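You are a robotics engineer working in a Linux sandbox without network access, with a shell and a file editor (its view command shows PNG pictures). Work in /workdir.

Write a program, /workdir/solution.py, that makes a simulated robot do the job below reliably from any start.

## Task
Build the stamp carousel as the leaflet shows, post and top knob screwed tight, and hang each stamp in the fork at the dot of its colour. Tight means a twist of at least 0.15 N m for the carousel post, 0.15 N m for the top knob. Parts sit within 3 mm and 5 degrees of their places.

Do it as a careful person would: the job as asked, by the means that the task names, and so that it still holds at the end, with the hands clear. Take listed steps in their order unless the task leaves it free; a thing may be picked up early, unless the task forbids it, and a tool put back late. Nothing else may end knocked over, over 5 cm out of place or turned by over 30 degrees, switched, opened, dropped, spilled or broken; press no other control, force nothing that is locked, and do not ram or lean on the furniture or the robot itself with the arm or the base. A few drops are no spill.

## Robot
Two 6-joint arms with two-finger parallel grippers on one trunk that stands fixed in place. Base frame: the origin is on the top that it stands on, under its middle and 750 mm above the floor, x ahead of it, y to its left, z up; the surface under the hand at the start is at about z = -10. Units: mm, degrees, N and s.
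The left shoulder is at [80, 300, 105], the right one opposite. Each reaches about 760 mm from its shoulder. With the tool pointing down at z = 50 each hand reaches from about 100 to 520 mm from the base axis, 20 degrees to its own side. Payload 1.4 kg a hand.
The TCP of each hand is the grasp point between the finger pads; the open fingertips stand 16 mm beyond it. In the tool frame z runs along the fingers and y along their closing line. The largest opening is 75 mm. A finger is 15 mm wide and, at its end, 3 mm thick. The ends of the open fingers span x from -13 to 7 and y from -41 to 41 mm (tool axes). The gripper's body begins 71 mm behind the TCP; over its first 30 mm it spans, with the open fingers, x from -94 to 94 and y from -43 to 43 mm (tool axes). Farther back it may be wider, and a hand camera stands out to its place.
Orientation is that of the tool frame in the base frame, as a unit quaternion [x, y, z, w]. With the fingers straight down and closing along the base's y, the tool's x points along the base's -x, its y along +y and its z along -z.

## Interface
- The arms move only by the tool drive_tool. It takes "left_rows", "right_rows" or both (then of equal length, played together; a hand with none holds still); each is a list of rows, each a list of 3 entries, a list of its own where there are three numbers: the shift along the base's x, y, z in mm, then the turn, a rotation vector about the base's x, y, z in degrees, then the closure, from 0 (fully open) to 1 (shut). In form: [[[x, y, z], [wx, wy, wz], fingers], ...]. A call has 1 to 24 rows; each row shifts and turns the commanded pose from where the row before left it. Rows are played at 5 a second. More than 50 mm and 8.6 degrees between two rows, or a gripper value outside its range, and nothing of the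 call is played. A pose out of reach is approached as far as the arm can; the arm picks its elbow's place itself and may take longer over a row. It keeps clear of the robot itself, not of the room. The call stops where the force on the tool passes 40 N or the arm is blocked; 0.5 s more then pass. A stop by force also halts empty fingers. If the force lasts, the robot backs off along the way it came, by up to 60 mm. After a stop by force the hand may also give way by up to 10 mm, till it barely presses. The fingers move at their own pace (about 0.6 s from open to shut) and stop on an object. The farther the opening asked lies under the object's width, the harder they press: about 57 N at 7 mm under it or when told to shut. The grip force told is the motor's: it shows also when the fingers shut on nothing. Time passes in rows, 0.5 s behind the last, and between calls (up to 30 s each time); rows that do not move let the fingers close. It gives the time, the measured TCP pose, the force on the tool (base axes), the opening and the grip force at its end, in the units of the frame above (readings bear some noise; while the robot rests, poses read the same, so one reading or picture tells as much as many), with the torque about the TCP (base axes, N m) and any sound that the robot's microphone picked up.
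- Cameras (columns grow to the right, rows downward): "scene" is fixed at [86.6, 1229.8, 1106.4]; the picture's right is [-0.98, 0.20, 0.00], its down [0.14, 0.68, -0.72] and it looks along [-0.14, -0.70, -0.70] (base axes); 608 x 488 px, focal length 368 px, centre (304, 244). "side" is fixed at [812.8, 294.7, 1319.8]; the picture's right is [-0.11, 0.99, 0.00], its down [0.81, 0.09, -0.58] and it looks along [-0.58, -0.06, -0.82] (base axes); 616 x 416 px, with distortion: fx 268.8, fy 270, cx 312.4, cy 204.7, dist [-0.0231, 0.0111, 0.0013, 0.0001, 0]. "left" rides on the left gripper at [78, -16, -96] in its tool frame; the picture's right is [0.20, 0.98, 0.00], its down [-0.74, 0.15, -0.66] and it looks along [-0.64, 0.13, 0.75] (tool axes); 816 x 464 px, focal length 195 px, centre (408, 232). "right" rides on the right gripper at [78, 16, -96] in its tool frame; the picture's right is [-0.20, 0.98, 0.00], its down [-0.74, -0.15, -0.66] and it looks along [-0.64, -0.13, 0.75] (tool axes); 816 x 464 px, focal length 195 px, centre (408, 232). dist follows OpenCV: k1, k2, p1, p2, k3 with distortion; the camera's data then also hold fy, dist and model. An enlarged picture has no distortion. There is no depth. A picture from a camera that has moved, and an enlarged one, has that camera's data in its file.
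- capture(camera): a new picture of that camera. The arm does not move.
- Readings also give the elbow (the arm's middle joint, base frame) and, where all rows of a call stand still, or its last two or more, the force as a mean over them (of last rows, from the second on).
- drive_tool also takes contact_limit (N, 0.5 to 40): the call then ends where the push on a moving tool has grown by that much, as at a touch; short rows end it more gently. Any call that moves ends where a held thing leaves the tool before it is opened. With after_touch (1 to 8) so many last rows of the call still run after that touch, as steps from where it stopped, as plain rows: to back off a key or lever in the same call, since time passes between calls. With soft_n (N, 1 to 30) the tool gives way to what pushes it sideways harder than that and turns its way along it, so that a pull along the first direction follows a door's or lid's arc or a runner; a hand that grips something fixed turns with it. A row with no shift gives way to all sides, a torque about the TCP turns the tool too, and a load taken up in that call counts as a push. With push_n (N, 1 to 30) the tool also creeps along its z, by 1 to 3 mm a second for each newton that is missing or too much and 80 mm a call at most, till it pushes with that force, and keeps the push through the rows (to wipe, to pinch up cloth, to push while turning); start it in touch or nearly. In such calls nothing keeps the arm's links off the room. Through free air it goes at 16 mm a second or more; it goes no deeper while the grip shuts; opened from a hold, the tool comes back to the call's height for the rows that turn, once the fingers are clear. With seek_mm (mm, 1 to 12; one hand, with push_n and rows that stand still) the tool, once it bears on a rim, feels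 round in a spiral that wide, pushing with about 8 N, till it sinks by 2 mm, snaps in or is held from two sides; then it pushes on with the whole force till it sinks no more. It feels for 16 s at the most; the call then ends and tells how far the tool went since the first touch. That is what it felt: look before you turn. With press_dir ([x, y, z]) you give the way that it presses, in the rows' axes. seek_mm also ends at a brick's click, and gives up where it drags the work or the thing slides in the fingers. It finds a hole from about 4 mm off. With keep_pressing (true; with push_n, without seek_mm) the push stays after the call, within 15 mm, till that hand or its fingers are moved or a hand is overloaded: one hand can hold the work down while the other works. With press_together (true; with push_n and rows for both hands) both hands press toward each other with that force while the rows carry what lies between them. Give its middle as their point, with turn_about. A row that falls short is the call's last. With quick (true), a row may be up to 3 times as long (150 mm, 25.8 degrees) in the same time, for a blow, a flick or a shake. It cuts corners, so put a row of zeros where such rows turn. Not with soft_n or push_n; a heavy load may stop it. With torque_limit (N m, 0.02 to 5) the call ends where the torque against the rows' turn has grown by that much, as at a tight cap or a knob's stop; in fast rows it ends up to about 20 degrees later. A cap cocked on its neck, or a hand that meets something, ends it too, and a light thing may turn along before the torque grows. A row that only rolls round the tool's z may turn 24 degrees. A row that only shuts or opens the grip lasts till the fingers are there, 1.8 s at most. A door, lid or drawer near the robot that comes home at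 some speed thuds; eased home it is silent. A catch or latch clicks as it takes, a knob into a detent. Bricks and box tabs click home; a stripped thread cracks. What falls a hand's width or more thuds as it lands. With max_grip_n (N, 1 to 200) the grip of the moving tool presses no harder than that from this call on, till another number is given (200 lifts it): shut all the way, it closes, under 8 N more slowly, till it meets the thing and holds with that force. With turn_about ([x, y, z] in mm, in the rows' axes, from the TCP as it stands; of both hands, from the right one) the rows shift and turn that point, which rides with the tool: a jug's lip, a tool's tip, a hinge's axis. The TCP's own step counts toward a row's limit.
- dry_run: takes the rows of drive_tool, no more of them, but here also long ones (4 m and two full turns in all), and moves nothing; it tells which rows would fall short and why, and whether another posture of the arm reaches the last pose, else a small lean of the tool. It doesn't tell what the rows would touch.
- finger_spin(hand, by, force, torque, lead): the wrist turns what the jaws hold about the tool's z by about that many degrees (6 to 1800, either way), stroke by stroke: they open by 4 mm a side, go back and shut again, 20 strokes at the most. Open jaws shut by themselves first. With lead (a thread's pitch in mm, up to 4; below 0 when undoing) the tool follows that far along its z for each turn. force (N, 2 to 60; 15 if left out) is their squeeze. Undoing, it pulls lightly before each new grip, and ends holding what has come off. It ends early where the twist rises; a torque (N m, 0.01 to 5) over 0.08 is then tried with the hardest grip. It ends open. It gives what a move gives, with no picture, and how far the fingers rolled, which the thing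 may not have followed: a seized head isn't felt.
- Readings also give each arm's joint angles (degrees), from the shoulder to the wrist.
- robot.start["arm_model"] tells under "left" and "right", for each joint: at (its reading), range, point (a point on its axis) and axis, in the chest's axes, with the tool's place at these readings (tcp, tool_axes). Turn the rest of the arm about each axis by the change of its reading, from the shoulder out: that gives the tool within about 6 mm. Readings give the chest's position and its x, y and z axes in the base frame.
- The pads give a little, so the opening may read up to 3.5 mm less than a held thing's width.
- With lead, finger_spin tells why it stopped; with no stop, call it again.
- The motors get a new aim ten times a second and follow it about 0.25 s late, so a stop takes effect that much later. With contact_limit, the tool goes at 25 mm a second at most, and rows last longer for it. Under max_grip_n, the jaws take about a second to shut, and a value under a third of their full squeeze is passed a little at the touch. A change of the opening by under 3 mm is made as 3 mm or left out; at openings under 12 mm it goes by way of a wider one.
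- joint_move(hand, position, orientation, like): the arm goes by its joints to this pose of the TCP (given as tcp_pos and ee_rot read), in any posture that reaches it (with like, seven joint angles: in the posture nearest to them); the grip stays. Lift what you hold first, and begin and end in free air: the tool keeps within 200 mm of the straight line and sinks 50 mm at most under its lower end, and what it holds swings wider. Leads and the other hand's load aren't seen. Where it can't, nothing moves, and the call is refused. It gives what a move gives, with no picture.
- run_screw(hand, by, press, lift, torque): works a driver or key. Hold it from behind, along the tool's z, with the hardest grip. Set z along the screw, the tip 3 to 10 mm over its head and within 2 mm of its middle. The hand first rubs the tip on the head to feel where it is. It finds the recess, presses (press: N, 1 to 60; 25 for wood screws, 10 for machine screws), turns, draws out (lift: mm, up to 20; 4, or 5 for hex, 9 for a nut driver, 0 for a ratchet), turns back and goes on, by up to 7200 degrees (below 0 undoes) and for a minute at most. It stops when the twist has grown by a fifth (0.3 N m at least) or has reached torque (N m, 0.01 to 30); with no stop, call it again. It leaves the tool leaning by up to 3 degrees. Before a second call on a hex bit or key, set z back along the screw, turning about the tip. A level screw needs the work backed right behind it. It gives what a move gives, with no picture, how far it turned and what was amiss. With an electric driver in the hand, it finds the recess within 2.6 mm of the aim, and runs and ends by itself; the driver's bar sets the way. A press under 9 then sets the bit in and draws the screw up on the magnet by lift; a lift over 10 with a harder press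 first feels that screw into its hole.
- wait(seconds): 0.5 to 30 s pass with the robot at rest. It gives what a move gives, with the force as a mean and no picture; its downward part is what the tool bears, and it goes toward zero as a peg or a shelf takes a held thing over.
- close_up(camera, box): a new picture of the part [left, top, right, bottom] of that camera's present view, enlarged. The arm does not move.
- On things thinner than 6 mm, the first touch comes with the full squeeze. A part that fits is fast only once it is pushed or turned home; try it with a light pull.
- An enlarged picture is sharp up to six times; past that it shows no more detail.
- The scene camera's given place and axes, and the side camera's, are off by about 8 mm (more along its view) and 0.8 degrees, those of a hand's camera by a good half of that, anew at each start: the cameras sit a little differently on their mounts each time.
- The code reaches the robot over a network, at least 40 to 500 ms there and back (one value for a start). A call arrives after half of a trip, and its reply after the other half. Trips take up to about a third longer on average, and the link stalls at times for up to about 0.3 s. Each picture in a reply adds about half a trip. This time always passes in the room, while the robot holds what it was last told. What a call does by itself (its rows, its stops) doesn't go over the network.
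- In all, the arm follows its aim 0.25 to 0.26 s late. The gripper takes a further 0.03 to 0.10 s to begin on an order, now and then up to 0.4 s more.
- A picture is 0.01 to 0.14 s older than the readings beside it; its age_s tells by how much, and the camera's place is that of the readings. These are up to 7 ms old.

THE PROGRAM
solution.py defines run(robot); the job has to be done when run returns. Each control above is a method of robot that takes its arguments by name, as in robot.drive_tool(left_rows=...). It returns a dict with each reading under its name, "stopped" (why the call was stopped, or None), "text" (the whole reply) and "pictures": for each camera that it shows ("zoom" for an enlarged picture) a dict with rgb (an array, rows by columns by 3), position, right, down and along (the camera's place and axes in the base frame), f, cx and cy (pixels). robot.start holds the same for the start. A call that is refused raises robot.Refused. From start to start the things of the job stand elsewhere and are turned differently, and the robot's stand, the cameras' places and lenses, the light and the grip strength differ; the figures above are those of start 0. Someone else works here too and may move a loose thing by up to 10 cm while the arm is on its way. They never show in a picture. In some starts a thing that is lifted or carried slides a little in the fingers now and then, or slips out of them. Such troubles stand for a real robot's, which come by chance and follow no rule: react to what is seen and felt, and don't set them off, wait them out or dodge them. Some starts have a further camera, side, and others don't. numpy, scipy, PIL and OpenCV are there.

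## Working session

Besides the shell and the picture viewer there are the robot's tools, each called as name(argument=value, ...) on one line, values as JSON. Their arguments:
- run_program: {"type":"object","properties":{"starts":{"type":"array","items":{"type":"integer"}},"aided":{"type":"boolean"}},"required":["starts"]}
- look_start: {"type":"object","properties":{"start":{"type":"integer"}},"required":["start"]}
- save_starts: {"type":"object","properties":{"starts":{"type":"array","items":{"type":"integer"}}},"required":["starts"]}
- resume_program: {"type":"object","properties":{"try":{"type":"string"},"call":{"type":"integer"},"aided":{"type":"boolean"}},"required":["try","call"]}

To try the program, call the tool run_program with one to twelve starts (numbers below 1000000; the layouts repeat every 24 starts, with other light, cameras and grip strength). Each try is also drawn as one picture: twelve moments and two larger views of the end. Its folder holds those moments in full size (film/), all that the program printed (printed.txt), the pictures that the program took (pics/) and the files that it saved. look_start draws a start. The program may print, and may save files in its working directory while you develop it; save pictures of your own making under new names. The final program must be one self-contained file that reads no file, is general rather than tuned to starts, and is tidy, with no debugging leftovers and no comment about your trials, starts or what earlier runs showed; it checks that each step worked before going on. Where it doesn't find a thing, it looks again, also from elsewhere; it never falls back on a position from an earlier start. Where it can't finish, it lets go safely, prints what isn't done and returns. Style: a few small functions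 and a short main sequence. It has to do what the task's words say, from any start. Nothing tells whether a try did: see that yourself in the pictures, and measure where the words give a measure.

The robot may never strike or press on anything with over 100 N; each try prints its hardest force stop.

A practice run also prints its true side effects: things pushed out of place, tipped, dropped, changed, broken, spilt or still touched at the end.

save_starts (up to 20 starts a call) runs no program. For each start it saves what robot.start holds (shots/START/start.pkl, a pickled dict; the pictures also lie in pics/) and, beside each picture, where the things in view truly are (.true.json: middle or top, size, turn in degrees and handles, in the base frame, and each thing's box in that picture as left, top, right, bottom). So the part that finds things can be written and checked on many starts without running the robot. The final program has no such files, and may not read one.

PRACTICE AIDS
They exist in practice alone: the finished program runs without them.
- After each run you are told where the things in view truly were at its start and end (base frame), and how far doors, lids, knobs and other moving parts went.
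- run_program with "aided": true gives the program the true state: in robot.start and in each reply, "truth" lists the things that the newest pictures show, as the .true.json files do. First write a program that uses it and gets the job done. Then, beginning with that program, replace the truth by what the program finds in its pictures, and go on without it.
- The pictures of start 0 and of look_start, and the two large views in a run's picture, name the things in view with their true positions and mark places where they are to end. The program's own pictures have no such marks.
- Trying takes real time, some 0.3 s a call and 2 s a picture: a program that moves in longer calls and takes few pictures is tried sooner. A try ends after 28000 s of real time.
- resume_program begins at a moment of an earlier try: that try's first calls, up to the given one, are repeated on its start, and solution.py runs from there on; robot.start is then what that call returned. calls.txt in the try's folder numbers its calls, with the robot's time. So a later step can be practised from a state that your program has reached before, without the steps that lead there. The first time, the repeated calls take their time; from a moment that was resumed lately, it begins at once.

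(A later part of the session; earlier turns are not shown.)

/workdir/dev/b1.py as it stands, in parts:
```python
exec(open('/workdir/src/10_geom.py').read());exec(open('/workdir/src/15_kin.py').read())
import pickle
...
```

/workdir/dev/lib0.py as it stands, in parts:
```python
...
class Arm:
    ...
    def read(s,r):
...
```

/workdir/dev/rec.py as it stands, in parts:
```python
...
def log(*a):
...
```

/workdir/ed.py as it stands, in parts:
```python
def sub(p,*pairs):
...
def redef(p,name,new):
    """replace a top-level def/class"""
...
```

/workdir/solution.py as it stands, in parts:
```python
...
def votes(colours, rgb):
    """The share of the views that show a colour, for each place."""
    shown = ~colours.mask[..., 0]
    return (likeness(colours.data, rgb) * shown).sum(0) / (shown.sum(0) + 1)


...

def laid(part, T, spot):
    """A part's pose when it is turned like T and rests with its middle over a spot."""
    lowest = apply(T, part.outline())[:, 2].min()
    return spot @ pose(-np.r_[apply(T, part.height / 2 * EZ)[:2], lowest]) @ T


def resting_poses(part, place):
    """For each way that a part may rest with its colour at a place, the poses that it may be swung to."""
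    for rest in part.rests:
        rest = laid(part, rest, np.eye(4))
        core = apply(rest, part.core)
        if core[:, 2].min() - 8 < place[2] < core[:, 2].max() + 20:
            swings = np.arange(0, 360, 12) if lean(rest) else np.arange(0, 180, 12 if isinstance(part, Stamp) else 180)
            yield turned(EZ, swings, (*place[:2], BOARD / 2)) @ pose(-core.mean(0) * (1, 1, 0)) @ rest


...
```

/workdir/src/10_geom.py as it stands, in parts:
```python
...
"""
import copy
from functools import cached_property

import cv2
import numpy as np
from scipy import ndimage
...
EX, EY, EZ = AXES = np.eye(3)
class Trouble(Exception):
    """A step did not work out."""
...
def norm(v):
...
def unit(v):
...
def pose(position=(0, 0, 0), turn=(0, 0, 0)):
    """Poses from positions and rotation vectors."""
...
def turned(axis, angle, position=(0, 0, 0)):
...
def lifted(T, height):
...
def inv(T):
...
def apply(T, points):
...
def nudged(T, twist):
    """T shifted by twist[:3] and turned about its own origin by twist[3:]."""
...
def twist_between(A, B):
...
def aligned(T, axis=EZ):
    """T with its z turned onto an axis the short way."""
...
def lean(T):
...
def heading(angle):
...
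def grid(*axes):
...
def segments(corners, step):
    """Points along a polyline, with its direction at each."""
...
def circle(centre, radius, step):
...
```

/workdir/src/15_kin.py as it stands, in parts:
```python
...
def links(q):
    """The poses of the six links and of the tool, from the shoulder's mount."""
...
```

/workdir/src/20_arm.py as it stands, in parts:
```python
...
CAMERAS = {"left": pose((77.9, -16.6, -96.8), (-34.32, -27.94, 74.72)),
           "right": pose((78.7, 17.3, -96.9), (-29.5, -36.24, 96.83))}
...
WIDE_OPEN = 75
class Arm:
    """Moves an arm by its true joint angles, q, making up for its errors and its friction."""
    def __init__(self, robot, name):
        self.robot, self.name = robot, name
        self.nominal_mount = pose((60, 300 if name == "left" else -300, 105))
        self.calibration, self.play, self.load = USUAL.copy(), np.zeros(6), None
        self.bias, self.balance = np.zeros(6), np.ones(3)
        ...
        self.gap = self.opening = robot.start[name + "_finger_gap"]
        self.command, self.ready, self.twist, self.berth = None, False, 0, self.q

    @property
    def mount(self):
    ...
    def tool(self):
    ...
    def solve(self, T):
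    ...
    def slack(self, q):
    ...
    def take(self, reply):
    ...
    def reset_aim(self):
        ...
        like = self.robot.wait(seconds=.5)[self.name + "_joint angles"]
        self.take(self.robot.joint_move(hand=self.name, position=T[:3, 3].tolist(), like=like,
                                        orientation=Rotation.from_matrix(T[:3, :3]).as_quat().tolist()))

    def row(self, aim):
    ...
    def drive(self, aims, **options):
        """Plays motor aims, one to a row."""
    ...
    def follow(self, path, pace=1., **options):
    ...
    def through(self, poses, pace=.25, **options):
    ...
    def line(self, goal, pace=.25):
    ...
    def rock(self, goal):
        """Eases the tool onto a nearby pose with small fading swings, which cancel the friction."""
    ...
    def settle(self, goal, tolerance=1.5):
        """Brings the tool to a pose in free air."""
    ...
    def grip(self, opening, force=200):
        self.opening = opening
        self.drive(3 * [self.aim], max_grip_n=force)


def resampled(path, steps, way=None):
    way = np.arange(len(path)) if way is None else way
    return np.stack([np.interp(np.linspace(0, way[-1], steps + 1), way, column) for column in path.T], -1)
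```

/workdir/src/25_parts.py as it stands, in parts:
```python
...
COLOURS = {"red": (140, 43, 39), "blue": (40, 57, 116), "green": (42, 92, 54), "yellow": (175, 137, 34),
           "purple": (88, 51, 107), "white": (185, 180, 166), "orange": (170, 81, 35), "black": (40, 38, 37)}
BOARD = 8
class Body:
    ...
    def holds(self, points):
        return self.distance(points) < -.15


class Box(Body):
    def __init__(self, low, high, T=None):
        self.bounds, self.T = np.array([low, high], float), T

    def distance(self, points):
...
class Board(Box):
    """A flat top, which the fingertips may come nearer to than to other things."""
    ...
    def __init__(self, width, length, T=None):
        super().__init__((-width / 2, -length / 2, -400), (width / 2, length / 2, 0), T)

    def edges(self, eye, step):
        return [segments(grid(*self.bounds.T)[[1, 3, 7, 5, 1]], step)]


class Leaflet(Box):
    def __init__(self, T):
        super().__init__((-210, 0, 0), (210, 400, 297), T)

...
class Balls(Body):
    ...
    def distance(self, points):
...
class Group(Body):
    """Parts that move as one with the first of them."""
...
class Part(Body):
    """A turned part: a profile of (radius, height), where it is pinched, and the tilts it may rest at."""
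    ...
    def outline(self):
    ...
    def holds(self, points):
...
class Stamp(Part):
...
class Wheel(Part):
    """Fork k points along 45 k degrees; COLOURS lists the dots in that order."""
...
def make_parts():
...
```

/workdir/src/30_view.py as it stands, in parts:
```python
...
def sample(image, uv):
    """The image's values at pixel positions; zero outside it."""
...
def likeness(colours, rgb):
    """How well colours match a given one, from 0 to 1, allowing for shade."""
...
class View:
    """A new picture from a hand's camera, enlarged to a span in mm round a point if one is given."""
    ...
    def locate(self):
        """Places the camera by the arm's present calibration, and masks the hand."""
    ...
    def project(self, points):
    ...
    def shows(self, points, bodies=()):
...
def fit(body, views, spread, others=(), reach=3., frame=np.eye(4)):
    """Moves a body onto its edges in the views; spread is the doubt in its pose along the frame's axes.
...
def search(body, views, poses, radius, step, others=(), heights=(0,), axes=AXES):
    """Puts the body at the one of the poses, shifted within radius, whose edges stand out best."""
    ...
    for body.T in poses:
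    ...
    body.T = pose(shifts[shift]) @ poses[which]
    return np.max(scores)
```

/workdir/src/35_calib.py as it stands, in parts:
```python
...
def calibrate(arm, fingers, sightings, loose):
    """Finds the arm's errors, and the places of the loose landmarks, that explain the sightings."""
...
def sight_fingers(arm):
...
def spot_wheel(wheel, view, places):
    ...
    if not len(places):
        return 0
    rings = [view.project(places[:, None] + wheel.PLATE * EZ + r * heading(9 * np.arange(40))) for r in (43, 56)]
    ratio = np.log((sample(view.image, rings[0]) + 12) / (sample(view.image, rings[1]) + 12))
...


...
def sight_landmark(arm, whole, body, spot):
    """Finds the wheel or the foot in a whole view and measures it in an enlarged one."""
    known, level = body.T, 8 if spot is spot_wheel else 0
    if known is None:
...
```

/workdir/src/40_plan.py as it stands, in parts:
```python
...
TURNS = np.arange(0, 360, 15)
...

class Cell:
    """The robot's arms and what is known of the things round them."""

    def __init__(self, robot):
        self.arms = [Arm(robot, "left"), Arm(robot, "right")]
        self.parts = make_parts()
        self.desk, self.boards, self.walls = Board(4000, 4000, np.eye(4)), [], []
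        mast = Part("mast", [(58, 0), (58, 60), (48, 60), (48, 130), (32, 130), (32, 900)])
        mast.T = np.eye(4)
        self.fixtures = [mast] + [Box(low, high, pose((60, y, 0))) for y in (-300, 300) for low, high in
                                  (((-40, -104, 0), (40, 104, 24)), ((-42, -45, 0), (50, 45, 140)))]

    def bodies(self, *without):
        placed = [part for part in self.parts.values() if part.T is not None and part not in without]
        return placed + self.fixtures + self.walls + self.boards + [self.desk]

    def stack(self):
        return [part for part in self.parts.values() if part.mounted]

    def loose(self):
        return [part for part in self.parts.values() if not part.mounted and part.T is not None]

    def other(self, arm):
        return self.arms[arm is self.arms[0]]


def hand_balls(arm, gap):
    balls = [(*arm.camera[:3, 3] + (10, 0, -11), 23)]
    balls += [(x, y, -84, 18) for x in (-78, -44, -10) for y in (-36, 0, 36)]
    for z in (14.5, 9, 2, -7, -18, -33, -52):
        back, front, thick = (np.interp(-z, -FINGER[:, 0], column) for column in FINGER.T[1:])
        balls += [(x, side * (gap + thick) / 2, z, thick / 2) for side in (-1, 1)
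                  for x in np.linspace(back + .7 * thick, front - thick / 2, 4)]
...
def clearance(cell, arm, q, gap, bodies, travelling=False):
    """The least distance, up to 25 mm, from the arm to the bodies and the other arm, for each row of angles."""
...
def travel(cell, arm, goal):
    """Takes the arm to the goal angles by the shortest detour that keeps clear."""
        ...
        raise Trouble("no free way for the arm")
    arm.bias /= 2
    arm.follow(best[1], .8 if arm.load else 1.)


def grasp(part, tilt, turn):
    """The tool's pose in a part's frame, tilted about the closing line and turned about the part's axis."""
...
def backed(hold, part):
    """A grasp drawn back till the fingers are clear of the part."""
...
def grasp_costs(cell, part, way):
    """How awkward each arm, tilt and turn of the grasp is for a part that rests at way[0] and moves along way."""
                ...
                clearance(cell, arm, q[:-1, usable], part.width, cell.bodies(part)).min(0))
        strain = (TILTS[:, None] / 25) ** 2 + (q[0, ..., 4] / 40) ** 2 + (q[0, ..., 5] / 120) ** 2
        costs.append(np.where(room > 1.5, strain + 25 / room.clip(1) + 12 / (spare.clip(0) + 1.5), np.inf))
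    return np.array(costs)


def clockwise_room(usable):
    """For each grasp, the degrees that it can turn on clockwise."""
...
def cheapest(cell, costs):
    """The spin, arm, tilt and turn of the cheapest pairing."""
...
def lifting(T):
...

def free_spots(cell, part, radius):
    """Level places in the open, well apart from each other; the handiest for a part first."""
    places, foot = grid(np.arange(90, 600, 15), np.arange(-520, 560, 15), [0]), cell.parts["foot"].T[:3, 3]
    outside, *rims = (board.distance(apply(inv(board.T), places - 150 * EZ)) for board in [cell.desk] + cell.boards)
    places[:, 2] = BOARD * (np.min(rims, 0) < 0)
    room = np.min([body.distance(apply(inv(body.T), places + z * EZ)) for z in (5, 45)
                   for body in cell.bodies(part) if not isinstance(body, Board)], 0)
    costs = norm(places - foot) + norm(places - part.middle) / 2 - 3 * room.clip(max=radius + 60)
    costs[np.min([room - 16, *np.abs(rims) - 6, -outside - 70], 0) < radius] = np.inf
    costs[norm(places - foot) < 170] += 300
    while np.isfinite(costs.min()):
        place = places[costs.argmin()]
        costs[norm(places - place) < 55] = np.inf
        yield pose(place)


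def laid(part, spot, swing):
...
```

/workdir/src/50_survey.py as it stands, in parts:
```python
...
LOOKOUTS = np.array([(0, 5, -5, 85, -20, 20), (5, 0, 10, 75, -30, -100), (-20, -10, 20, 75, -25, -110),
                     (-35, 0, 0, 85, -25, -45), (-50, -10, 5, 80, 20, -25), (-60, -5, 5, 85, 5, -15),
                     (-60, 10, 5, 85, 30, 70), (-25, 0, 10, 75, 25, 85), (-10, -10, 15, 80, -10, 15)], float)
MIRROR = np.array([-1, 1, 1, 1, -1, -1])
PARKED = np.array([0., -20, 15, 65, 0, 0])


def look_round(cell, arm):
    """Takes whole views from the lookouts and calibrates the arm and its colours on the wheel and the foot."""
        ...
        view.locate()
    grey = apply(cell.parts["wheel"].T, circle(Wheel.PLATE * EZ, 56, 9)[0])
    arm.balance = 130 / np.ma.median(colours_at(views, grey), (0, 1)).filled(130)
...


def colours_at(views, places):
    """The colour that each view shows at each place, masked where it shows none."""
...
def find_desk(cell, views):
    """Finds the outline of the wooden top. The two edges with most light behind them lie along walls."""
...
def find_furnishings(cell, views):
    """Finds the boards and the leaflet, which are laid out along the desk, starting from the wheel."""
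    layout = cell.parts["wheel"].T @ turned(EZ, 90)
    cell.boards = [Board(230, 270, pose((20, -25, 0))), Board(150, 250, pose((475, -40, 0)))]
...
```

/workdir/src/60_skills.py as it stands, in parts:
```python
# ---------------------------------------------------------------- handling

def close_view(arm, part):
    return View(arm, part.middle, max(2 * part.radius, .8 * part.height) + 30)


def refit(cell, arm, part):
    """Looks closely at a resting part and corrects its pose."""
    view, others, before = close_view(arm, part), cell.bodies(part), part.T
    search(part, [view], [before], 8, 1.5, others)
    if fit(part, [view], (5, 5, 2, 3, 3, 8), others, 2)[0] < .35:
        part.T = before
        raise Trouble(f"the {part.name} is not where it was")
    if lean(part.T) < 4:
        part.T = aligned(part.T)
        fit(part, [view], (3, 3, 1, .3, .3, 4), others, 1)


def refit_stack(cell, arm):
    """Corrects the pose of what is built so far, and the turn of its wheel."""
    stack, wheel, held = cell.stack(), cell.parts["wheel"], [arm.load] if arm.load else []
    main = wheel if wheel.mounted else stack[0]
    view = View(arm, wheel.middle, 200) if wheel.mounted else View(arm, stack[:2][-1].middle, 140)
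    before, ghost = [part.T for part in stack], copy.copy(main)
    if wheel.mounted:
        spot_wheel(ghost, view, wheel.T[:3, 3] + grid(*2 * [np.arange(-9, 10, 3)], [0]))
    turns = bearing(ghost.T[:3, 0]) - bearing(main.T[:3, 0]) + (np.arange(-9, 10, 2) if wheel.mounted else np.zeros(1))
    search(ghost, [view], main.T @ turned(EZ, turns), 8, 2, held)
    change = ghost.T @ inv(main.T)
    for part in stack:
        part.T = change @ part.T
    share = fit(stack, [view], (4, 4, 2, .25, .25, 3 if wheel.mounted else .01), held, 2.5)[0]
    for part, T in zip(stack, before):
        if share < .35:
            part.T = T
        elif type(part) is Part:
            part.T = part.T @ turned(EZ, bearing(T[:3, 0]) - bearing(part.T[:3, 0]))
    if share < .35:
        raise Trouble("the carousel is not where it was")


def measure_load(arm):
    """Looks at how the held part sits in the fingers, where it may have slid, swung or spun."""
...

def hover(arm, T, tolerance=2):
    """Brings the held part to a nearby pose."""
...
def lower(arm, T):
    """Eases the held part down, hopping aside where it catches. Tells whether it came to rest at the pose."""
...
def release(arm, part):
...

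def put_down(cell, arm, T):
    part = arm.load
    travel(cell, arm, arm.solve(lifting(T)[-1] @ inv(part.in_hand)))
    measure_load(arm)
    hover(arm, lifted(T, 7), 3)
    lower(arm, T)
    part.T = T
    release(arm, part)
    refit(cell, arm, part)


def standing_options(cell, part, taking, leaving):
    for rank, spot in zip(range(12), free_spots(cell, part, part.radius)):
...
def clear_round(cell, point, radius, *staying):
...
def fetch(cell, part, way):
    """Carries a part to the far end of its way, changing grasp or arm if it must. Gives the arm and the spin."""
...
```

```bash
cd /workdir && python3 - <<'E'
from ed import *
sub('src/10_geom.py','import copy\nfrom functools import cached_property\n','import copy\nfrom contextlib import suppress\nfrom functools import cached_property\nfrom itertools import islice\n')
sub('src/20_arm.py','''        self.command, self.ready, self.twist, self.berth = None, False, 0, self.q
''','''        self.command, self.ready, self.twist = None, False, 0
        self.berth, self.haven, self.shunned = self.q, self.tool, []
''','''        self.take(self.robot.joint_move(hand=self.name, position=T[:3, 3].tolist(), like=like,
                                        orientation=Rotation.from_matrix(T[:3, :3]).as_quat().tolist()))
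''','''        with suppress(self.robot.Refused):
            self.take(self.robot.joint_move(hand=self.name, position=T[:3, 3].tolist(), like=like,
                                            orientation=Rotation.from_matrix(T[:3, :3]).as_quat().tolist()))
''','''        self.drive(3 * [self.aim], max_grip_n=force)
''','''        self.drive(3 * [self.aim], max_grip_n=force)

    def pinches(self, part):
        return -4 < self.gap - part.width < 2
''')
sub('src/25_parts.py','''        return self.distance(points) < -.15

''','''        return self.distance(points) < -.15

    def room(self, places):
        return self.distance(apply(inv(self.T), places))

''','''        return [segments(grid(*self.bounds.T)[[1, 3, 7, 5, 1]], step)]
''','''        return [segments(grid(*self.bounds.T)[[1, 3, 7, 5, 1]], step)]

    def beside(self, places):
        """How far places lie outside its outline; below zero within it."""
        return self.room(places - 400 * EZ)
''','-length / 2, -400)','-length / 2, -900)')
sub('src/30_view.py','''    return np.max(scores)
''','''    return np.max(scores)


def track(body, view, stages, spread, others=(), frame=np.eye(4)):
    """Fits a body, searching ever wider sets of poses till it fits well. Gives the share of its edges met."""
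    best = -1, body.T
    for poses, radius in stages:
        search(body, [view], poses, radius, max(1.3, radius / 7), others, axes=frame[:3, :3].T)
        share = fit(body, [view], spread, others, 2.5, frame)[0]
        if share > best[0] + .06:
            best = share, body.T
        if share > .6:
            break
    share, body.T = best
    return share
''')
sub('src/35_calib.py','wheel.PLATE','Wheel.PLATE','8 if spot is spot_wheel else 0','BOARD if spot is spot_wheel else 0')
redef('src/40_plan.py','Cell','''
class Cell:
    """The robot's arms and what is known of the things round them."""

    def __init__(self, robot):
        self.arms = [Arm(robot, "left"), Arm(robot, "right")]
        self.parts, self.handled = make_parts(), None
        self.foot, self.wheel = self.parts["foot"], self.parts["wheel"]
        self.desk, self.boards, self.walls = Board(4000, 4000, np.eye(4)), [], []
        self.fixtures = [pillar([(58, 0), (58, 60), (48, 60), (48, 130), (32, 130), (32, 900)], np.eye(4))]
        for T in pose([(60, 300, 0), (60, -300, 0)]):
            self.fixtures += [Box((-40, -104, 0), (40, 104, 24), T), pillar([(65, 0), (65, 148)], T)]

    def bodies(self, *without):
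        placed = [part for part in self.parts.values() if part.T is not None and part not in without]
        return placed + self.fixtures + self.walls + self.boards + [self.desk]

    def stack(self, *kinds):
        return [part for part in self.parts.values() if part.mounted and type(part) in kinds]

    def loose(self):
        return [part for part in self.parts.values() if not part.mounted and part.T is not None]

    def other(self, arm):
        return self.arms[arm is self.arms[0]]


def pillar(profile, T):
    body = Part("pillar", profile)
    body.T = T
    return body
''')
sub('src/40_plan.py','''    arm.bias /= 2
    arm.follow(best[1], .8 if arm.load else 1.)
''','''    arm.bias, arm.haven = arm.bias / 2, None
    arm.follow(best[1], .8 if arm.load else 1.)
    arm.haven = arm.tool


def viewpoints(cell, place):
    """Brings an arm to look down at a place, from a new side each time."""
    swing, slant, roll = grid(np.arange(0, 360, 30), (10, 25, 40, 55), np.arange(0, 360, 45)).T
    back = np.maximum(150, (165 - place[2]) / np.cos(np.radians(slant)))
    tools = turned(EZ, swing, place) @ turned(EY, 180 - slant) @ lifted(turned(EZ, roll), -back)
    q = np.array([arm.solve(tools) for arm in cell.arms])
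    sides = np.array([unit((tools @ arm.camera)[:, :3, 3] - place) for arm in cell.arms])
    costs = 8 * abs(sides[..., 2] - .76) + back / 150
    for arm, angles, cost in zip(cell.arms, q, costs):
        cost += norm(angles - arm.q) / 200 + norm(place - arm.mount[:3, 3]) / 100
        cost[(arm.slack(angles) < 3) | (clearance(cell, arm, angles, None, cell.bodies(), True) < 10)] = np.inf
        cost += 0 if arm.ready else np.inf
    while np.isfinite(costs.min()):
        best = np.unravel_index(costs.argmin(), costs.shape)
        travel(cell, cell.arms[best[0]], q[best])
        yield cell.arms[best[0]]
        costs += 3 * (unit(sides[..., :2]) @ unit(sides[best][:2])) ** 2
        costs[best] = np.inf
''','''(q[0, ..., 5] / 120) ** 2
''','''(q[0, ..., 5] / 120) ** 2
        strain = strain + sum(8 * np.exp(-(norm(q[0] - angles) / 35) ** 2) for angles in arm.shunned)
''')
redef('src/40_plan.py','free_spots','''
def free_spots(cell, part, radius):
    """Level places in the open, well apart from each other; the handiest for a part first."""
    places, foot = grid(np.arange(90, 600, 15), np.arange(-520, 560, 15), [0]), cell.foot.T[:3, 3]
    outside, *rims = (board.beside(places) for board in [cell.desk] + cell.boards)
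    places[:, 2] = BOARD * (np.min(rims, 0) < 0)
    room = np.min([body.room(places + z * EZ) for z in (5, 45, 80)
                   for body in cell.bodies(part) if not isinstance(body, Board)], 0)
    cramped = np.min([norm(places - foot)] + [norm((places - arm.mount[:3, 3])[:, :2]) for arm in cell.arms], 0) < 170
    costs = norm(places - foot) + norm(places - part.middle) / 2 - 3 * room.clip(max=radius + 60) + 300 * cramped
    costs[np.min([room - 16, *np.abs(rims) - 6, -outside - 70], 0) < radius] = np.inf
    while np.isfinite(costs.min()):
        place = places[costs.argmin()]
        costs[norm(places - place) < 55] = np.inf
        yield pose(place)
''')
redef('src/40_plan.py','laid','''
def laid(part, T, spot):
    """A part's pose when it is turned like T and rests with its middle over a spot."""
    lowest = apply(T, part.outline())[:, 2].min()
    return spot @ pose(-np.r_[apply(T, part.height / 2 * EZ)[:2], lowest]) @ T
''')
sub('src/50_survey.py','''MIRROR = np.array([-1, 1, 1, 1, -1, -1])
''','''RAISED = LOOKOUTS + (0, -22, -5, 0, 0, 0)
''')
redef('src/50_survey.py','look_round','''
def tour(cell, arm, lookouts):
    """Takes a whole view from each lookout that the arm can get to."""
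    for q in lookouts * (1 if arm.name == "left" else (-1, 1, 1, 1, -1, -1)) + arm.calibration[0]:
        if clearance(cell, arm, q, WIDE_OPEN, cell.bodies(), True) > 14:
            travel(cell, arm, q)
            yield View(arm)


def look_round(cell, arm):
    """Calibrates an arm and its camera's colours on the wheel and the foot. Gives the whole views taken."""
    landmarks = {cell.wheel: spot_wheel, cell.foot: spot_foot}
    loose = [body for body in landmarks if body.T is None]
    views, sightings, fingers = [], [], None
    for lookouts in (LOOKOUTS, RAISED):
        for view in tour(cell, arm, lookouts):
            views.append(view)
            fingers = fingers or sight_fingers(arm)
            sightings += filter(None, [sight_landmark(arm, view, *entry) for entry in landmarks.items()])
            calibrate(arm, fingers, sightings, [body for body in loose if body.T is not None])
        if len(sightings) > 3 and all(body.T is not None for body in landmarks):
            break
    else:
        raise Trouble("cannot make out the wheel and the foot")
    arm.ready, arm.berth = True, PARKED
    for view in views:
        view.locate()
    grey = apply(cell.wheel.T, circle(Wheel.PLATE * EZ, 56, 9)[0])
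    gain = 130 / np.ma.median(colours_at(views, grey), (0, 1)).filled(130)
    arm.balance = arm.balance * gain
    for view in views:
        view.image *= gain
    return views
''')
sub('src/50_survey.py','cell.parts["wheel"].T @ turned(EZ, 90)','cell.wheel.T @ turned(EZ, 90)')
E
cat > src/55_find.py <<'E'
# ---------------------------------------------------------------- finding the small parts

WOOD = 143, 116, 80


def votes(colours, rgb):
    """The share of the views that show a colour, for each place."""
    shown = ~colours.mask[..., 0]
    return sum(likeness(seen, rgb) * sure for seen, sure in zip(colours.data, shown)) / (shown.sum(0) + 1)


def patches(cell, places, own, wood):
    """The free places of a grid where a colour makes a small patch, best amid wood; the clearest first."""
    ring = abs(norm(grid(*2 * [np.arange(-5, 6)])) - 5).reshape(11, 11, 1) < .6
    own_round, wood_round = (ndimage.convolve(share, ring / ring.sum()) for share in (own, wood))
    strength = (ndimage.gaussian_filter(own, (1, 1, 0)) - own_round) * (wood_round + .25)
    places, strength = places[strength > .06], strength[strength > .06]
    strength *= np.all([body.room(places) > 2 for body in cell.bodies()], 0)
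    strength *= (cell.desk.beside(places) < -10) & (norm((places - cell.foot.middle)[:, :2]) > 18)
    while strength.any():
        place = places[strength.argmax()]
        strength[norm(places - place) < 30] = 0
        yield place


def resting_poses(cell, part, place):
    """For each way that a part may rest with its colour at a place, the poses that it may be swung to."""
    column = np.linspace(place * (1, 1, 0), place, 50)
    ground = column[np.any([body.room(column) <= 0 for body in cell.bodies()], 0)][-1]
    level = ground[2] <= BOARD + 2 and min(abs(board.beside(place)) for board in cell.boards) > 2.2 * part.radius
    for rest in part.rests:
        rest = laid(part, rest, np.eye(4))
        core, propped = apply(rest, part.core), 0 < lean(rest) < 45
        if core[:, 2].min() - 16 < place[2] - ground[2] < core[:, 2].max() + 20 and not (propped and level):
            swings = np.arange(0, 360 if lean(rest) else 180 if isinstance(part, Stamp) else 1, 12)
            yield turned(EZ, swings, ground) @ pose(-core.mean(0) * (1, 1, 0)) @ rest


def try_pose(part, views, guess, others):
    """Fits a part in each view by itself, from a guess. Gives a score, up to about 2, and the poses."""
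    scores, poses, tilt = [], [], 4 if lean(guess) > 1 else .7
    for view in views:
        share = track(part, view, [([guess], max(12, part.height / 3.3))], (3, 3, 3, tilt, tilt, 8), others)
        scores.append(share + search(part, [view], [part.T], 0, 1, others) - tilt / 40)
        poses.append(part.T)
    return np.mean(scores), poses[np.argmax(scores)], poses


def label_vote(view, stamp, T):
    """Above zero where a view puts the lettering on the -y side of a stamp at T, below zero on the other."""
    stamp.T = T
    facing = unit(apply(inv(T), view.eye) - 10 * EZ)[1]
    strip = apply(T, grid(np.arange(-13, 13, .5), [10.2 * np.sign(facing)], (8, 10, 12)))
    shade = np.log(sample(view.image, view.project(strip[view.shows(strip, [stamp])])).mean(1) + 12)
    if len(shade) < 60:
        return 0
    lettering = np.clip(np.median(abs(shade[6:] - shade[:-6])) / .04 - 1, -1, 2)
    return -np.sign(facing) * max(0, abs(facing) - .2) * lettering


def examine(cell, part, place):
    """The pose of the part, if that is what rests at a place; else None."""
    ghost, views, others, reach = copy.copy(part), [], cell.loose() + cell.stack(Wheel), max(12, part.height / 3.3)
    ways = list(resting_poses(cell, part, place))
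    for arm in islice(viewpoints(cell, place), 4 * bool(ways)):
        views = views[-1:] + [View(arm, place, 50 + 1.3 * part.height)]
        if len(views) < 2:
            continue
        guesses = [T for poses in ways for T in sorted(
            poses, key=lambda T: sum(search(ghost, [view], [T], reach, 3) for view in views))[-3:]]
        score, T, poses = max((try_pose(ghost, views, T, others) for T in guesses), key=lambda tried: tried[0])
        side = sum(map(label_vote, views, 2 * [ghost], poses)) if isinstance(part, Stamp) else 1
        if score < .8:
            break
        if score > 1.05 and abs(side) > .05:
            search(ghost, views, [T @ turned(EZ, 180 * (side < 0))], 10, 2, others, np.arange(-8, 9, 2))
            return ghost.T
    return None


def find_parts(cell, views):
    """Looks for the small parts whose places are not known; the tall ones first, whose ends look like others."""
    span = np.arange(-650, 650, 5)
    places = apply(cell.desk.T, grid(span, span, (12, 20, 56, 90))).reshape(len(span), len(span), -1, 3)
    places = places if cell.wheel.mounted else places[:, :, :-1]
    colours = colours_at(views, places)
    wood = votes(colours, WOOD)
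    for part in sorted(cell.parts.values(), key=lambda part: -part.height):
        if part.T is None:
            found = (examine(cell, part, place) for place in patches(cell, places, votes(colours, part.rgb), wood))
            part.T = next((T for T in islice(found, 6) if T is not None), None)


def survey(cell):
    """Calibrates the arms that are needed, and finds everything on the desk."""
    views = look_round(cell, cell.arms[0])
    cell.foot.mounted = True
    find_desk(cell, views)
    find_furnishings(cell, views)
    if min(board.T[1, 3] for board in cell.boards) < -150:
        views += look_round(cell, cell.arms[1])
    find_parts(cell, views)


def search_desk(cell):
    """Looks for missing parts from above the carousel and the boards, and from the lookouts."""
    if any(part.T is None for part in cell.parts.values()):
        views = [View(arm) for body in [cell.foot] + cell.boards for arm in islice(viewpoints(cell, body.T[:3, 3]), 3)]
        find_parts(cell, views + [view for arm in cell.arms if arm.ready for view in tour(cell, arm, LOOKOUTS[::2])])


E
python3 - <<'E'
from ed import *
s=open('src/60_skills.py').read()
a,b=s.index('def close_view'),s.index('def hover')
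s=s[:a]+'''def close_view(arm, part):
    return View(arm, part.middle, max(2 * part.radius, .8 * part.height) + 30)


def spins(part, angles):
    return turned(EZ, [0] if type(part) is Part else angles)


def refit(cell, arm, part):
    """Looks closely at a resting part and corrects its pose."""
    view, others, ghost = close_view(arm, part), cell.bodies(part), copy.copy(part)
    stages = [([part.T], 8), (part.T @ spins(part, np.arange(-18, 19, 6)), 16)]
    if track(ghost, view, stages, (5, 5, 2, 3, 3, 8), others) < .38:
        raise Trouble(f"the {part.name} is not where it was")
    part.T = ghost.T
    if lean(part.T) < 4:
        part.T = aligned(part.T)
        fit(part, [view], (3, 3, 1, .3, .3, 4), others, 1)


def refit_stack(cell, arm):
    """Corrects the pose of what is built so far. The wheel may have spun, or tipped toward its stamps."""
    stand, wheel = Group(cell.stack(Part)), cell.wheel
    if wheel.mounted:
        group, view = Group(cell.stack(Wheel, Stamp)), View(arm, wheel.middle, 200)
        tilt = 3 if isinstance(cell.handled, Stamp) else .25
        tips = nudged(aligned(wheel.T), np.c_[np.zeros((9, 3)), np.r_[[0 * EZ], tilt * heading(45 * np.arange(8))]])
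        stages = [([wheel.T], 3), (np.vstack(tips[:, None] @ spins(wheel, [-3, 0, 3])), 4),
                  (wheel.T @ spins(wheel, np.arange(-15, 16, 3)), 10)]
    else:
        group, view = stand, View(arm, cell.stack(Part)[:2][-1].middle, 140)
        tilt, stages = .25, [([stand.T], 8), ([stand.T], 16)]
    before = group.T
    if track(group, view, stages, (4, 4, 2, tilt, tilt, 3 if wheel.mounted else .01), cell.loose()) < .35:
        group.T = before
        raise Trouble("the carousel is not where it was")
    if wheel.mounted:
        stand.T = pose(wheel.T[:3, 3] - before[:3, 3]) @ stand.T


def measure_load(cell, arm):
    """Looks at how the held part sits in the fingers, where it may have slid, swung or spun."""
    part, view = arm.load, close_view(arm, arm.load)
    swings = view.tool @ turned(EY, np.arange(-16, 17, 4), 10 * EZ) @ pose(-10 * EZ) @ part.in_hand
    spun = spins(part, np.arange(-12, 13, 4))
    stages = [(poses, 8) for poses in ([part.T], part.T @ spun, np.vstack(swings[:, None] @ spun))]
    share = track(part, view, stages, (2, 2, .5, 2, 6, 5), cell.stack(Wheel, Stamp), view.tool @ turned(EX, 90))
    if share < .3 or not arm.pinches(part):
        raise Trouble(f"the {part.name} has slipped")
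    part.in_hand = inv(view.tool) @ part.T


def reach_for(cell, arm, part, hold):
    """Brings the open fingers round a part."""
    cell.handled, arm.opening = part, part.width + 16
    travel(cell, arm, arm.solve(part.T @ backed(hold, part)))
    if part.mounted:
        refit_stack(cell, arm)
    else:
        refit(cell, arm, part)
    arm.settle(part.T @ backed(hold, part), 2.5)
    arm.line(part.T @ hold @ pose(-3 * EZ))
    arm.settle(part.T @ hold, 2.2)


def clasp(cell, arm, part, hold):
    reach_for(cell, arm, part, hold)
    arm.grip(0, CARRYING_GRIP)
    if not arm.pinches(part):
        raise Trouble(f"missed the {part.name}")
    arm.load, part.in_hand, part.mounted = part, inv(hold), False


def pick(cell, arm, part, hold):
    clasp(cell, arm, part, hold)
    arm.line(lifting(arm.tool)[-1])
    measure_load(cell, arm)


'''+s[b:]
s=s.replace('handling\n\n','handling\n\nCARRYING_GRIP = 40\n\n\n',1)
open('src/60_skills.py','w').write(s)
redef('src/60_skills.py','put_down','''
def put_down(cell, arm, T):
    part = arm.load
    travel(cell, arm, arm.solve(lifting(T)[-1] @ inv(part.in_hand)))
    with suppress(Trouble):
        measure_load(cell, arm)
    hover(arm, lifted(T, 7), 3)
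    lower(arm, T)
    part.T = T
    release(arm, part)
    refit(cell, arm, part)
''')
E
cat > src/70_build.py <<'E'
# ---------------------------------------------------------------- assembly

SEATS = {"post": 16, "collar": 68, "wheel": 79, "spacer": 98, "knob": 108}
THREADS = {"post": 4, "knob": 5}
TIGHT = .23
FORK, FORK_APPROACH = 68.3, 112


def stack_on(cell, part):
    """Lowers a part over the stud or the post."""
    foot, seat = cell.foot, SEATS[part.name] + THREADS.get(part.name, 0)
    tip = max(apply(below.T, below.height * EZ)[2] for below in cell.stack(Part)) - foot.T[2, 3]
    if isinstance(part, Wheel):
        clear_round(cell, foot.middle, part.radius + 10, part)
    arm, spin = fetch(cell, part, foot.T @ lifted(np.eye(4), [seat, tip + 22]))
    for above in (18, 6, 6, 6):
        measure_load(cell, arm)
        hover(arm, foot.T @ lifted(spin, tip + above))
        if not isinstance(part, Wheel):
            refit_stack(cell, arm)
        if above < 10 and lower(arm, foot.T @ lifted(spin, seat)):
            break
    else:
        raise Trouble(f"the {part.name} does not go down")
    part.T, part.mounted = foot.T @ lifted(spin, seat), True
    release(arm, part)
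    return arm


def screw(cell, part):
    """Spins a part down with a light grip, which slips at the seat, then tightens it with a firm one."""
    proud = np.clip(part.T[2, 3] - seat(cell, part)[2, 3], 0, THREADS[part.name])
    costs = grasp_costs(cell, part, [lifted(part.T, -proud), part.T])
    room = clockwise_room(costs < max(14, costs.min() + 8)).clip(max=195)
    costs = np.where(room >= 60, costs / 4 - room / 15, np.inf)
    sweep, (_, arm, tilt, turn) = room.flat[costs.argmin()], cheapest(cell, costs[None])
    hold, rubbing = grasp(part, tilt, turn), []
    reach_for(cell, arm, part, hold)

    def arc(start, end):
        angles = np.linspace(start, end, 25)[1:]
        return part.T @ lifted(turned(EZ, -angles), -angles / 150) @ hold

    for _ in range(0, 360 * (THREADS[part.name] + 4), sweep - 10):
        sunk = min(proud, sweep / 360)
        end = sweep - 20 * (proud - sunk < .5)
        arm.grip(0, max(8, 200 / part.width))
        if not arm.pinches(part):
            raise Trouble(f"missed the {part.name}")
        arm.through(arc(0, end), 1)
        if end < sweep:
            rubbing.append(arm.twist)
            arm.grip(0)
            for end in range(end + 4, sweep + 1, 4):
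                arm.through(arc(end - 4, end))
                twist = arm.twist - np.clip(np.median(rubbing), .08, .2)
                if twist > TIGHT:
                    part.T = seat(cell, part)
                    release(arm, part)
                    return arm
                if twist < .08:
                    break
        arm.grip(part.width + 14)
        part.T, proud = lifted(part.T, -sunk), proud - sunk
        arm.through(arc(end, 0), 2, quick=True)
        arm.rock(part.T @ hold)
    raise Trouble(f"the {part.name} does not tighten")


def fork(cell, stamp, out=FORK, above=0):
    """A stamp's pose at the fork of its colour, label outward."""
    facing = cell.wheel.T @ turned(EZ, 45 * list(COLOURS).index(stamp.colour))
    return facing @ turned(EZ, 90, (out, 0, Wheel.PLATE - Stamp.CHIN + above))


def steer(cell, arm, out, above, tolerance):
    """Brings the held stamp, by eye, to a place before its fork or in it."""
    stamp, chin = arm.load, pose(Stamp.CHIN * EZ)
    for _ in range(3):
        hover(arm, fork(cell, stamp, out, above))
        refit_stack(cell, arm)
        measure_load(cell, arm)
        miss = twist_between(stamp.T @ chin, fork(cell, stamp, out, above) @ chin)
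        if norm(miss * (1, 1, .4, .2, .2, .6)) < tolerance:
            break


def hang(cell, stamp):
    """Slides a stamp into its fork, or sets it straight if it hangs there already."""
    if stamp.mounted:
        _, arm, tilt, turn = cheapest(cell, grasp_costs(cell, stamp, [stamp.T])[None])
        clasp(cell, arm, stamp, grasp(stamp, tilt, turn))
    else:
        clear_round(cell, fork(cell, stamp, FORK_APPROACH)[:3, 3], stamp.radius + 8, stamp)
        arm, _ = fetch(cell, stamp, [fork(cell, stamp, *stage) for stage in ((FORK, 0), (FORK_APPROACH, 10))])
        steer(cell, arm, 102, 10, 2.5)
    steer(cell, arm, FORK + 1.5, 8, 4)
    steer(cell, arm, FORK, .5, 1.5)
    stamp.T, stamp.mounted = fork(cell, stamp), True
    release(arm, stamp)
    return arm


def seat(cell, part):
    return fork(cell, part) if isinstance(part, Stamp) else cell.foot.T @ pose(SEATS[part.name] * EZ)


def seat_error(cell, arm, part):
    """Looks for a part at its place on the carousel, and tells how far from it it is."""
    part.mounted = part is cell.wheel
    refit_stack(cell, arm)
    if part.mounted:
        return 0
    part.T = place = seat(cell, part)
    others = [body for body in cell.parts.values() if body.mounted]
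    part.mounted = track(part, close_view(arm, part), [([place], 6)], (3, 3, .3, .3, .3, 3), others) > .38
    error, part.T = norm(part.T[:3, 3] - place[:3, 3]), place
    return error if part.mounted else np.inf


def install(cell, part):
    """Puts a part in its place, screws it tight if it has a thread, and checks how it sits."""
    arm = None
    if isinstance(part, Stamp):
        arm = hang(cell, part)
    elif not part.mounted:
        arm = stack_on(cell, part)
    if part.name in THREADS:
        arm = screw(cell, part)
    if arm and seat_error(cell, arm, part) > 2.3:
        raise Trouble(f"the {part.name} does not sit right")


E
cat > src/80_main.py <<'E'
# ---------------------------------------------------------------- recovery

def leave_load(cell, arm):
    """Puts the held part down on a free spot, leaning as it is."""
    part = arm.load
    for spot in islice(free_spots(cell, part, max(part.radius, part.height / 2 * (lean(part.T) > 45))), 20):
        poses = laid(part, aligned(part.T) if lean(part.T) < 45 else part.T, spot @ turned(EZ, TURNS))
        q = arm.solve(np.array(lifting(poses)) @ inv(part.in_hand))
        room = np.minimum(arm.slack(q), clearance(cell, arm, q, part.width + 12, cell.bodies(part))).min(0)
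        if room.max() > 3:
            return put_down(cell, arm, poses[np.where(room > 3, norm(q[0] - arm.q), np.inf).argmin()])
    raise Trouble(f"no place to leave the {part.name}")


def free_hand(cell, arm):
    """Draws a hand back into the open, and puts down what it still holds."""
    if arm.load:
        arm.grip(0, CARRYING_GRIP)
        arm.load = arm.load if arm.pinches(arm.load) else None
    if not arm.load and not arm.opening:
        arm.grip(max(arm.gap, cell.handled.width) + 12)
    haven = lifted(arm.tool, 15) if arm.haven is None else arm.haven
    if norm(twist_between(arm.tool, haven)) > 4:
        arm.haven = None
        with suppress(Trouble):
            arm.line(lifted(arm.tool, max(0, haven[2, 3] - arm.tool[2, 3])))
            arm.line(haven)
        arm.command = None
    if arm.load:
        leave_load(cell, arm)


def respot(cell, group, spot, levels):
    """Finds the wheel or the foot again near where it was. Gives the arm that looks at it."""
    before = group.T
    places = before[:3, 3] * (1, 1, 0) + grid(*2 * [np.arange(-140, 141, 4)], levels)
    for arm in islice(viewpoints(cell, before[:3, 3]), 4):
        if spot(group, View(arm), places) > .45:
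            return next(viewpoints(cell, group.T[:3, 3]), arm)
        group.T = before
    raise Trouble(f"cannot find the {group.first.name}")


def relocate(cell):
    """Finds the wheel and the carousel again. Gives the arm that looks at the carousel."""
    wheel, stand = cell.wheel, Group(cell.stack(Part))
    arm = respot(cell, Group([wheel] + cell.stack(Stamp)), spot_wheel, (BOARD / 2, SEATS["wheel"]))
    wheel.mounted = wheel.T[2, 3] > BOARD
    if wheel.mounted:
        stand.T = pose(wheel.T[:3, 3] * (1, 1, 0))
    else:
        refit(cell, arm, wheel)
        arm = respot(cell, stand, spot_foot, [0])
    refit_stack(cell, arm)
    return arm


def recover(cell, part):
    """Frees the hands, and finds out anew where the carousel and the parts in doubt are."""
    try:
        for arm in cell.arms:
            free_hand(cell, arm)
    finally:
        for doubtful in {part, cell.handled} - {None, cell.wheel, *(arm.load for arm in cell.arms)}:
            if not doubtful.mounted:
                doubtful.T = None
    arm = relocate(cell)
    if part.mounted and seat_error(cell, arm, part) == np.inf:
        part.T = None
    search_desk(cell)
    if part.T is None and seat_error(cell, relocate(cell), part) == np.inf:
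        part.T = None
        raise Trouble(f"cannot find the {part.name}")


# ---------------------------------------------------------------- the job

HANGING_ORDER = ["yellow", "green", "blue", "red", "black", "orange", "white", "purple"]
TRIES = 5


def attempt(robot, cell, part):
    """Installs a part, starting afresh after each setback. Tells whether it worked."""
    for _ in range(TRIES):
        try:
            if cell.upset or part.T is None:
                recover(cell, part)
            cell.upset = False
            install(cell, part)
            return True
        except (Trouble, robot.Refused) as trouble:
            print(f"Setback with the {part.name}: {trouble}")
            cell.upset = True
            for arm in cell.arms:
                arm.shunned.append(arm.q)
    return False


def stand_clear(robot, cell):
    for arm in 2 * cell.arms:
        with suppress(Trouble, robot.Refused):
            free_hand(cell, arm)
            if abs(arm.q - arm.berth).max() > 8:
                travel(cell, arm, arm.berth)


def run(robot):
    cell = Cell(robot)
    undone = [*SEATS, *(colour + " stamp" for colour in HANGING_ORDER)]
    try:
        survey(cell)
        search_desk(cell)
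        for name in list(undone):
            if attempt(robot, cell, cell.parts[name]):
                undone.remove(name)
            elif name in SEATS:
                break
    except (Trouble, robot.Refused) as trouble:
        print(f"Cannot begin: {trouble}")
    stand_clear(robot, cell)
    print("Not done: " + ", ".join(undone) if undone else "The carousel is built and all stamps hang.")
E
python3 - <<'E'
import sys;sys.path.insert(0,'/workdir/dev')
from off import *
for L in (LOOKOUTS,RAISED):print(np.int32((pose((60,300,105))@links(L)[-1])[:,:3,3]).tolist(),np.int32((pose((60,300,105))@links(L)[-1]@CAMERAS['left'])[:,:3,3]).tolist())
print(links(PARKED)[-1][:3,3]+(60,300,105))
E
```

```text
[[327, 257, 189], [365, 205, 190], [266, 110, 176], [210, 74, 215], [241, 144, 207], [173, 110, 184], [297, 126, 167], [365, 278, 179], [255, 247, 160]] [[241, 300, 269], [386, 191, 313], [289, 80, 295], [155, 89, 327], [129, 156, 262], [95, 156, 271], [295, 149, 290], [346, 318, 297], [173, 283, 248]]
[[283, 257, 300], [317, 201, 316], [229, 123, 290], [165, 105, 318], [208, 183, 307], [154, 143, 278], [280, 155, 279], [327, 296, 301], [230, 252, 250]] [[170, 300, 332], [280, 182, 434], [198, 113, 411], [73, 146, 393], [86, 207, 319], [60, 216, 319], [252, 225, 379], [263, 357, 391], [117, 293, 288]]
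[310.59 300.   204.1 ]
```

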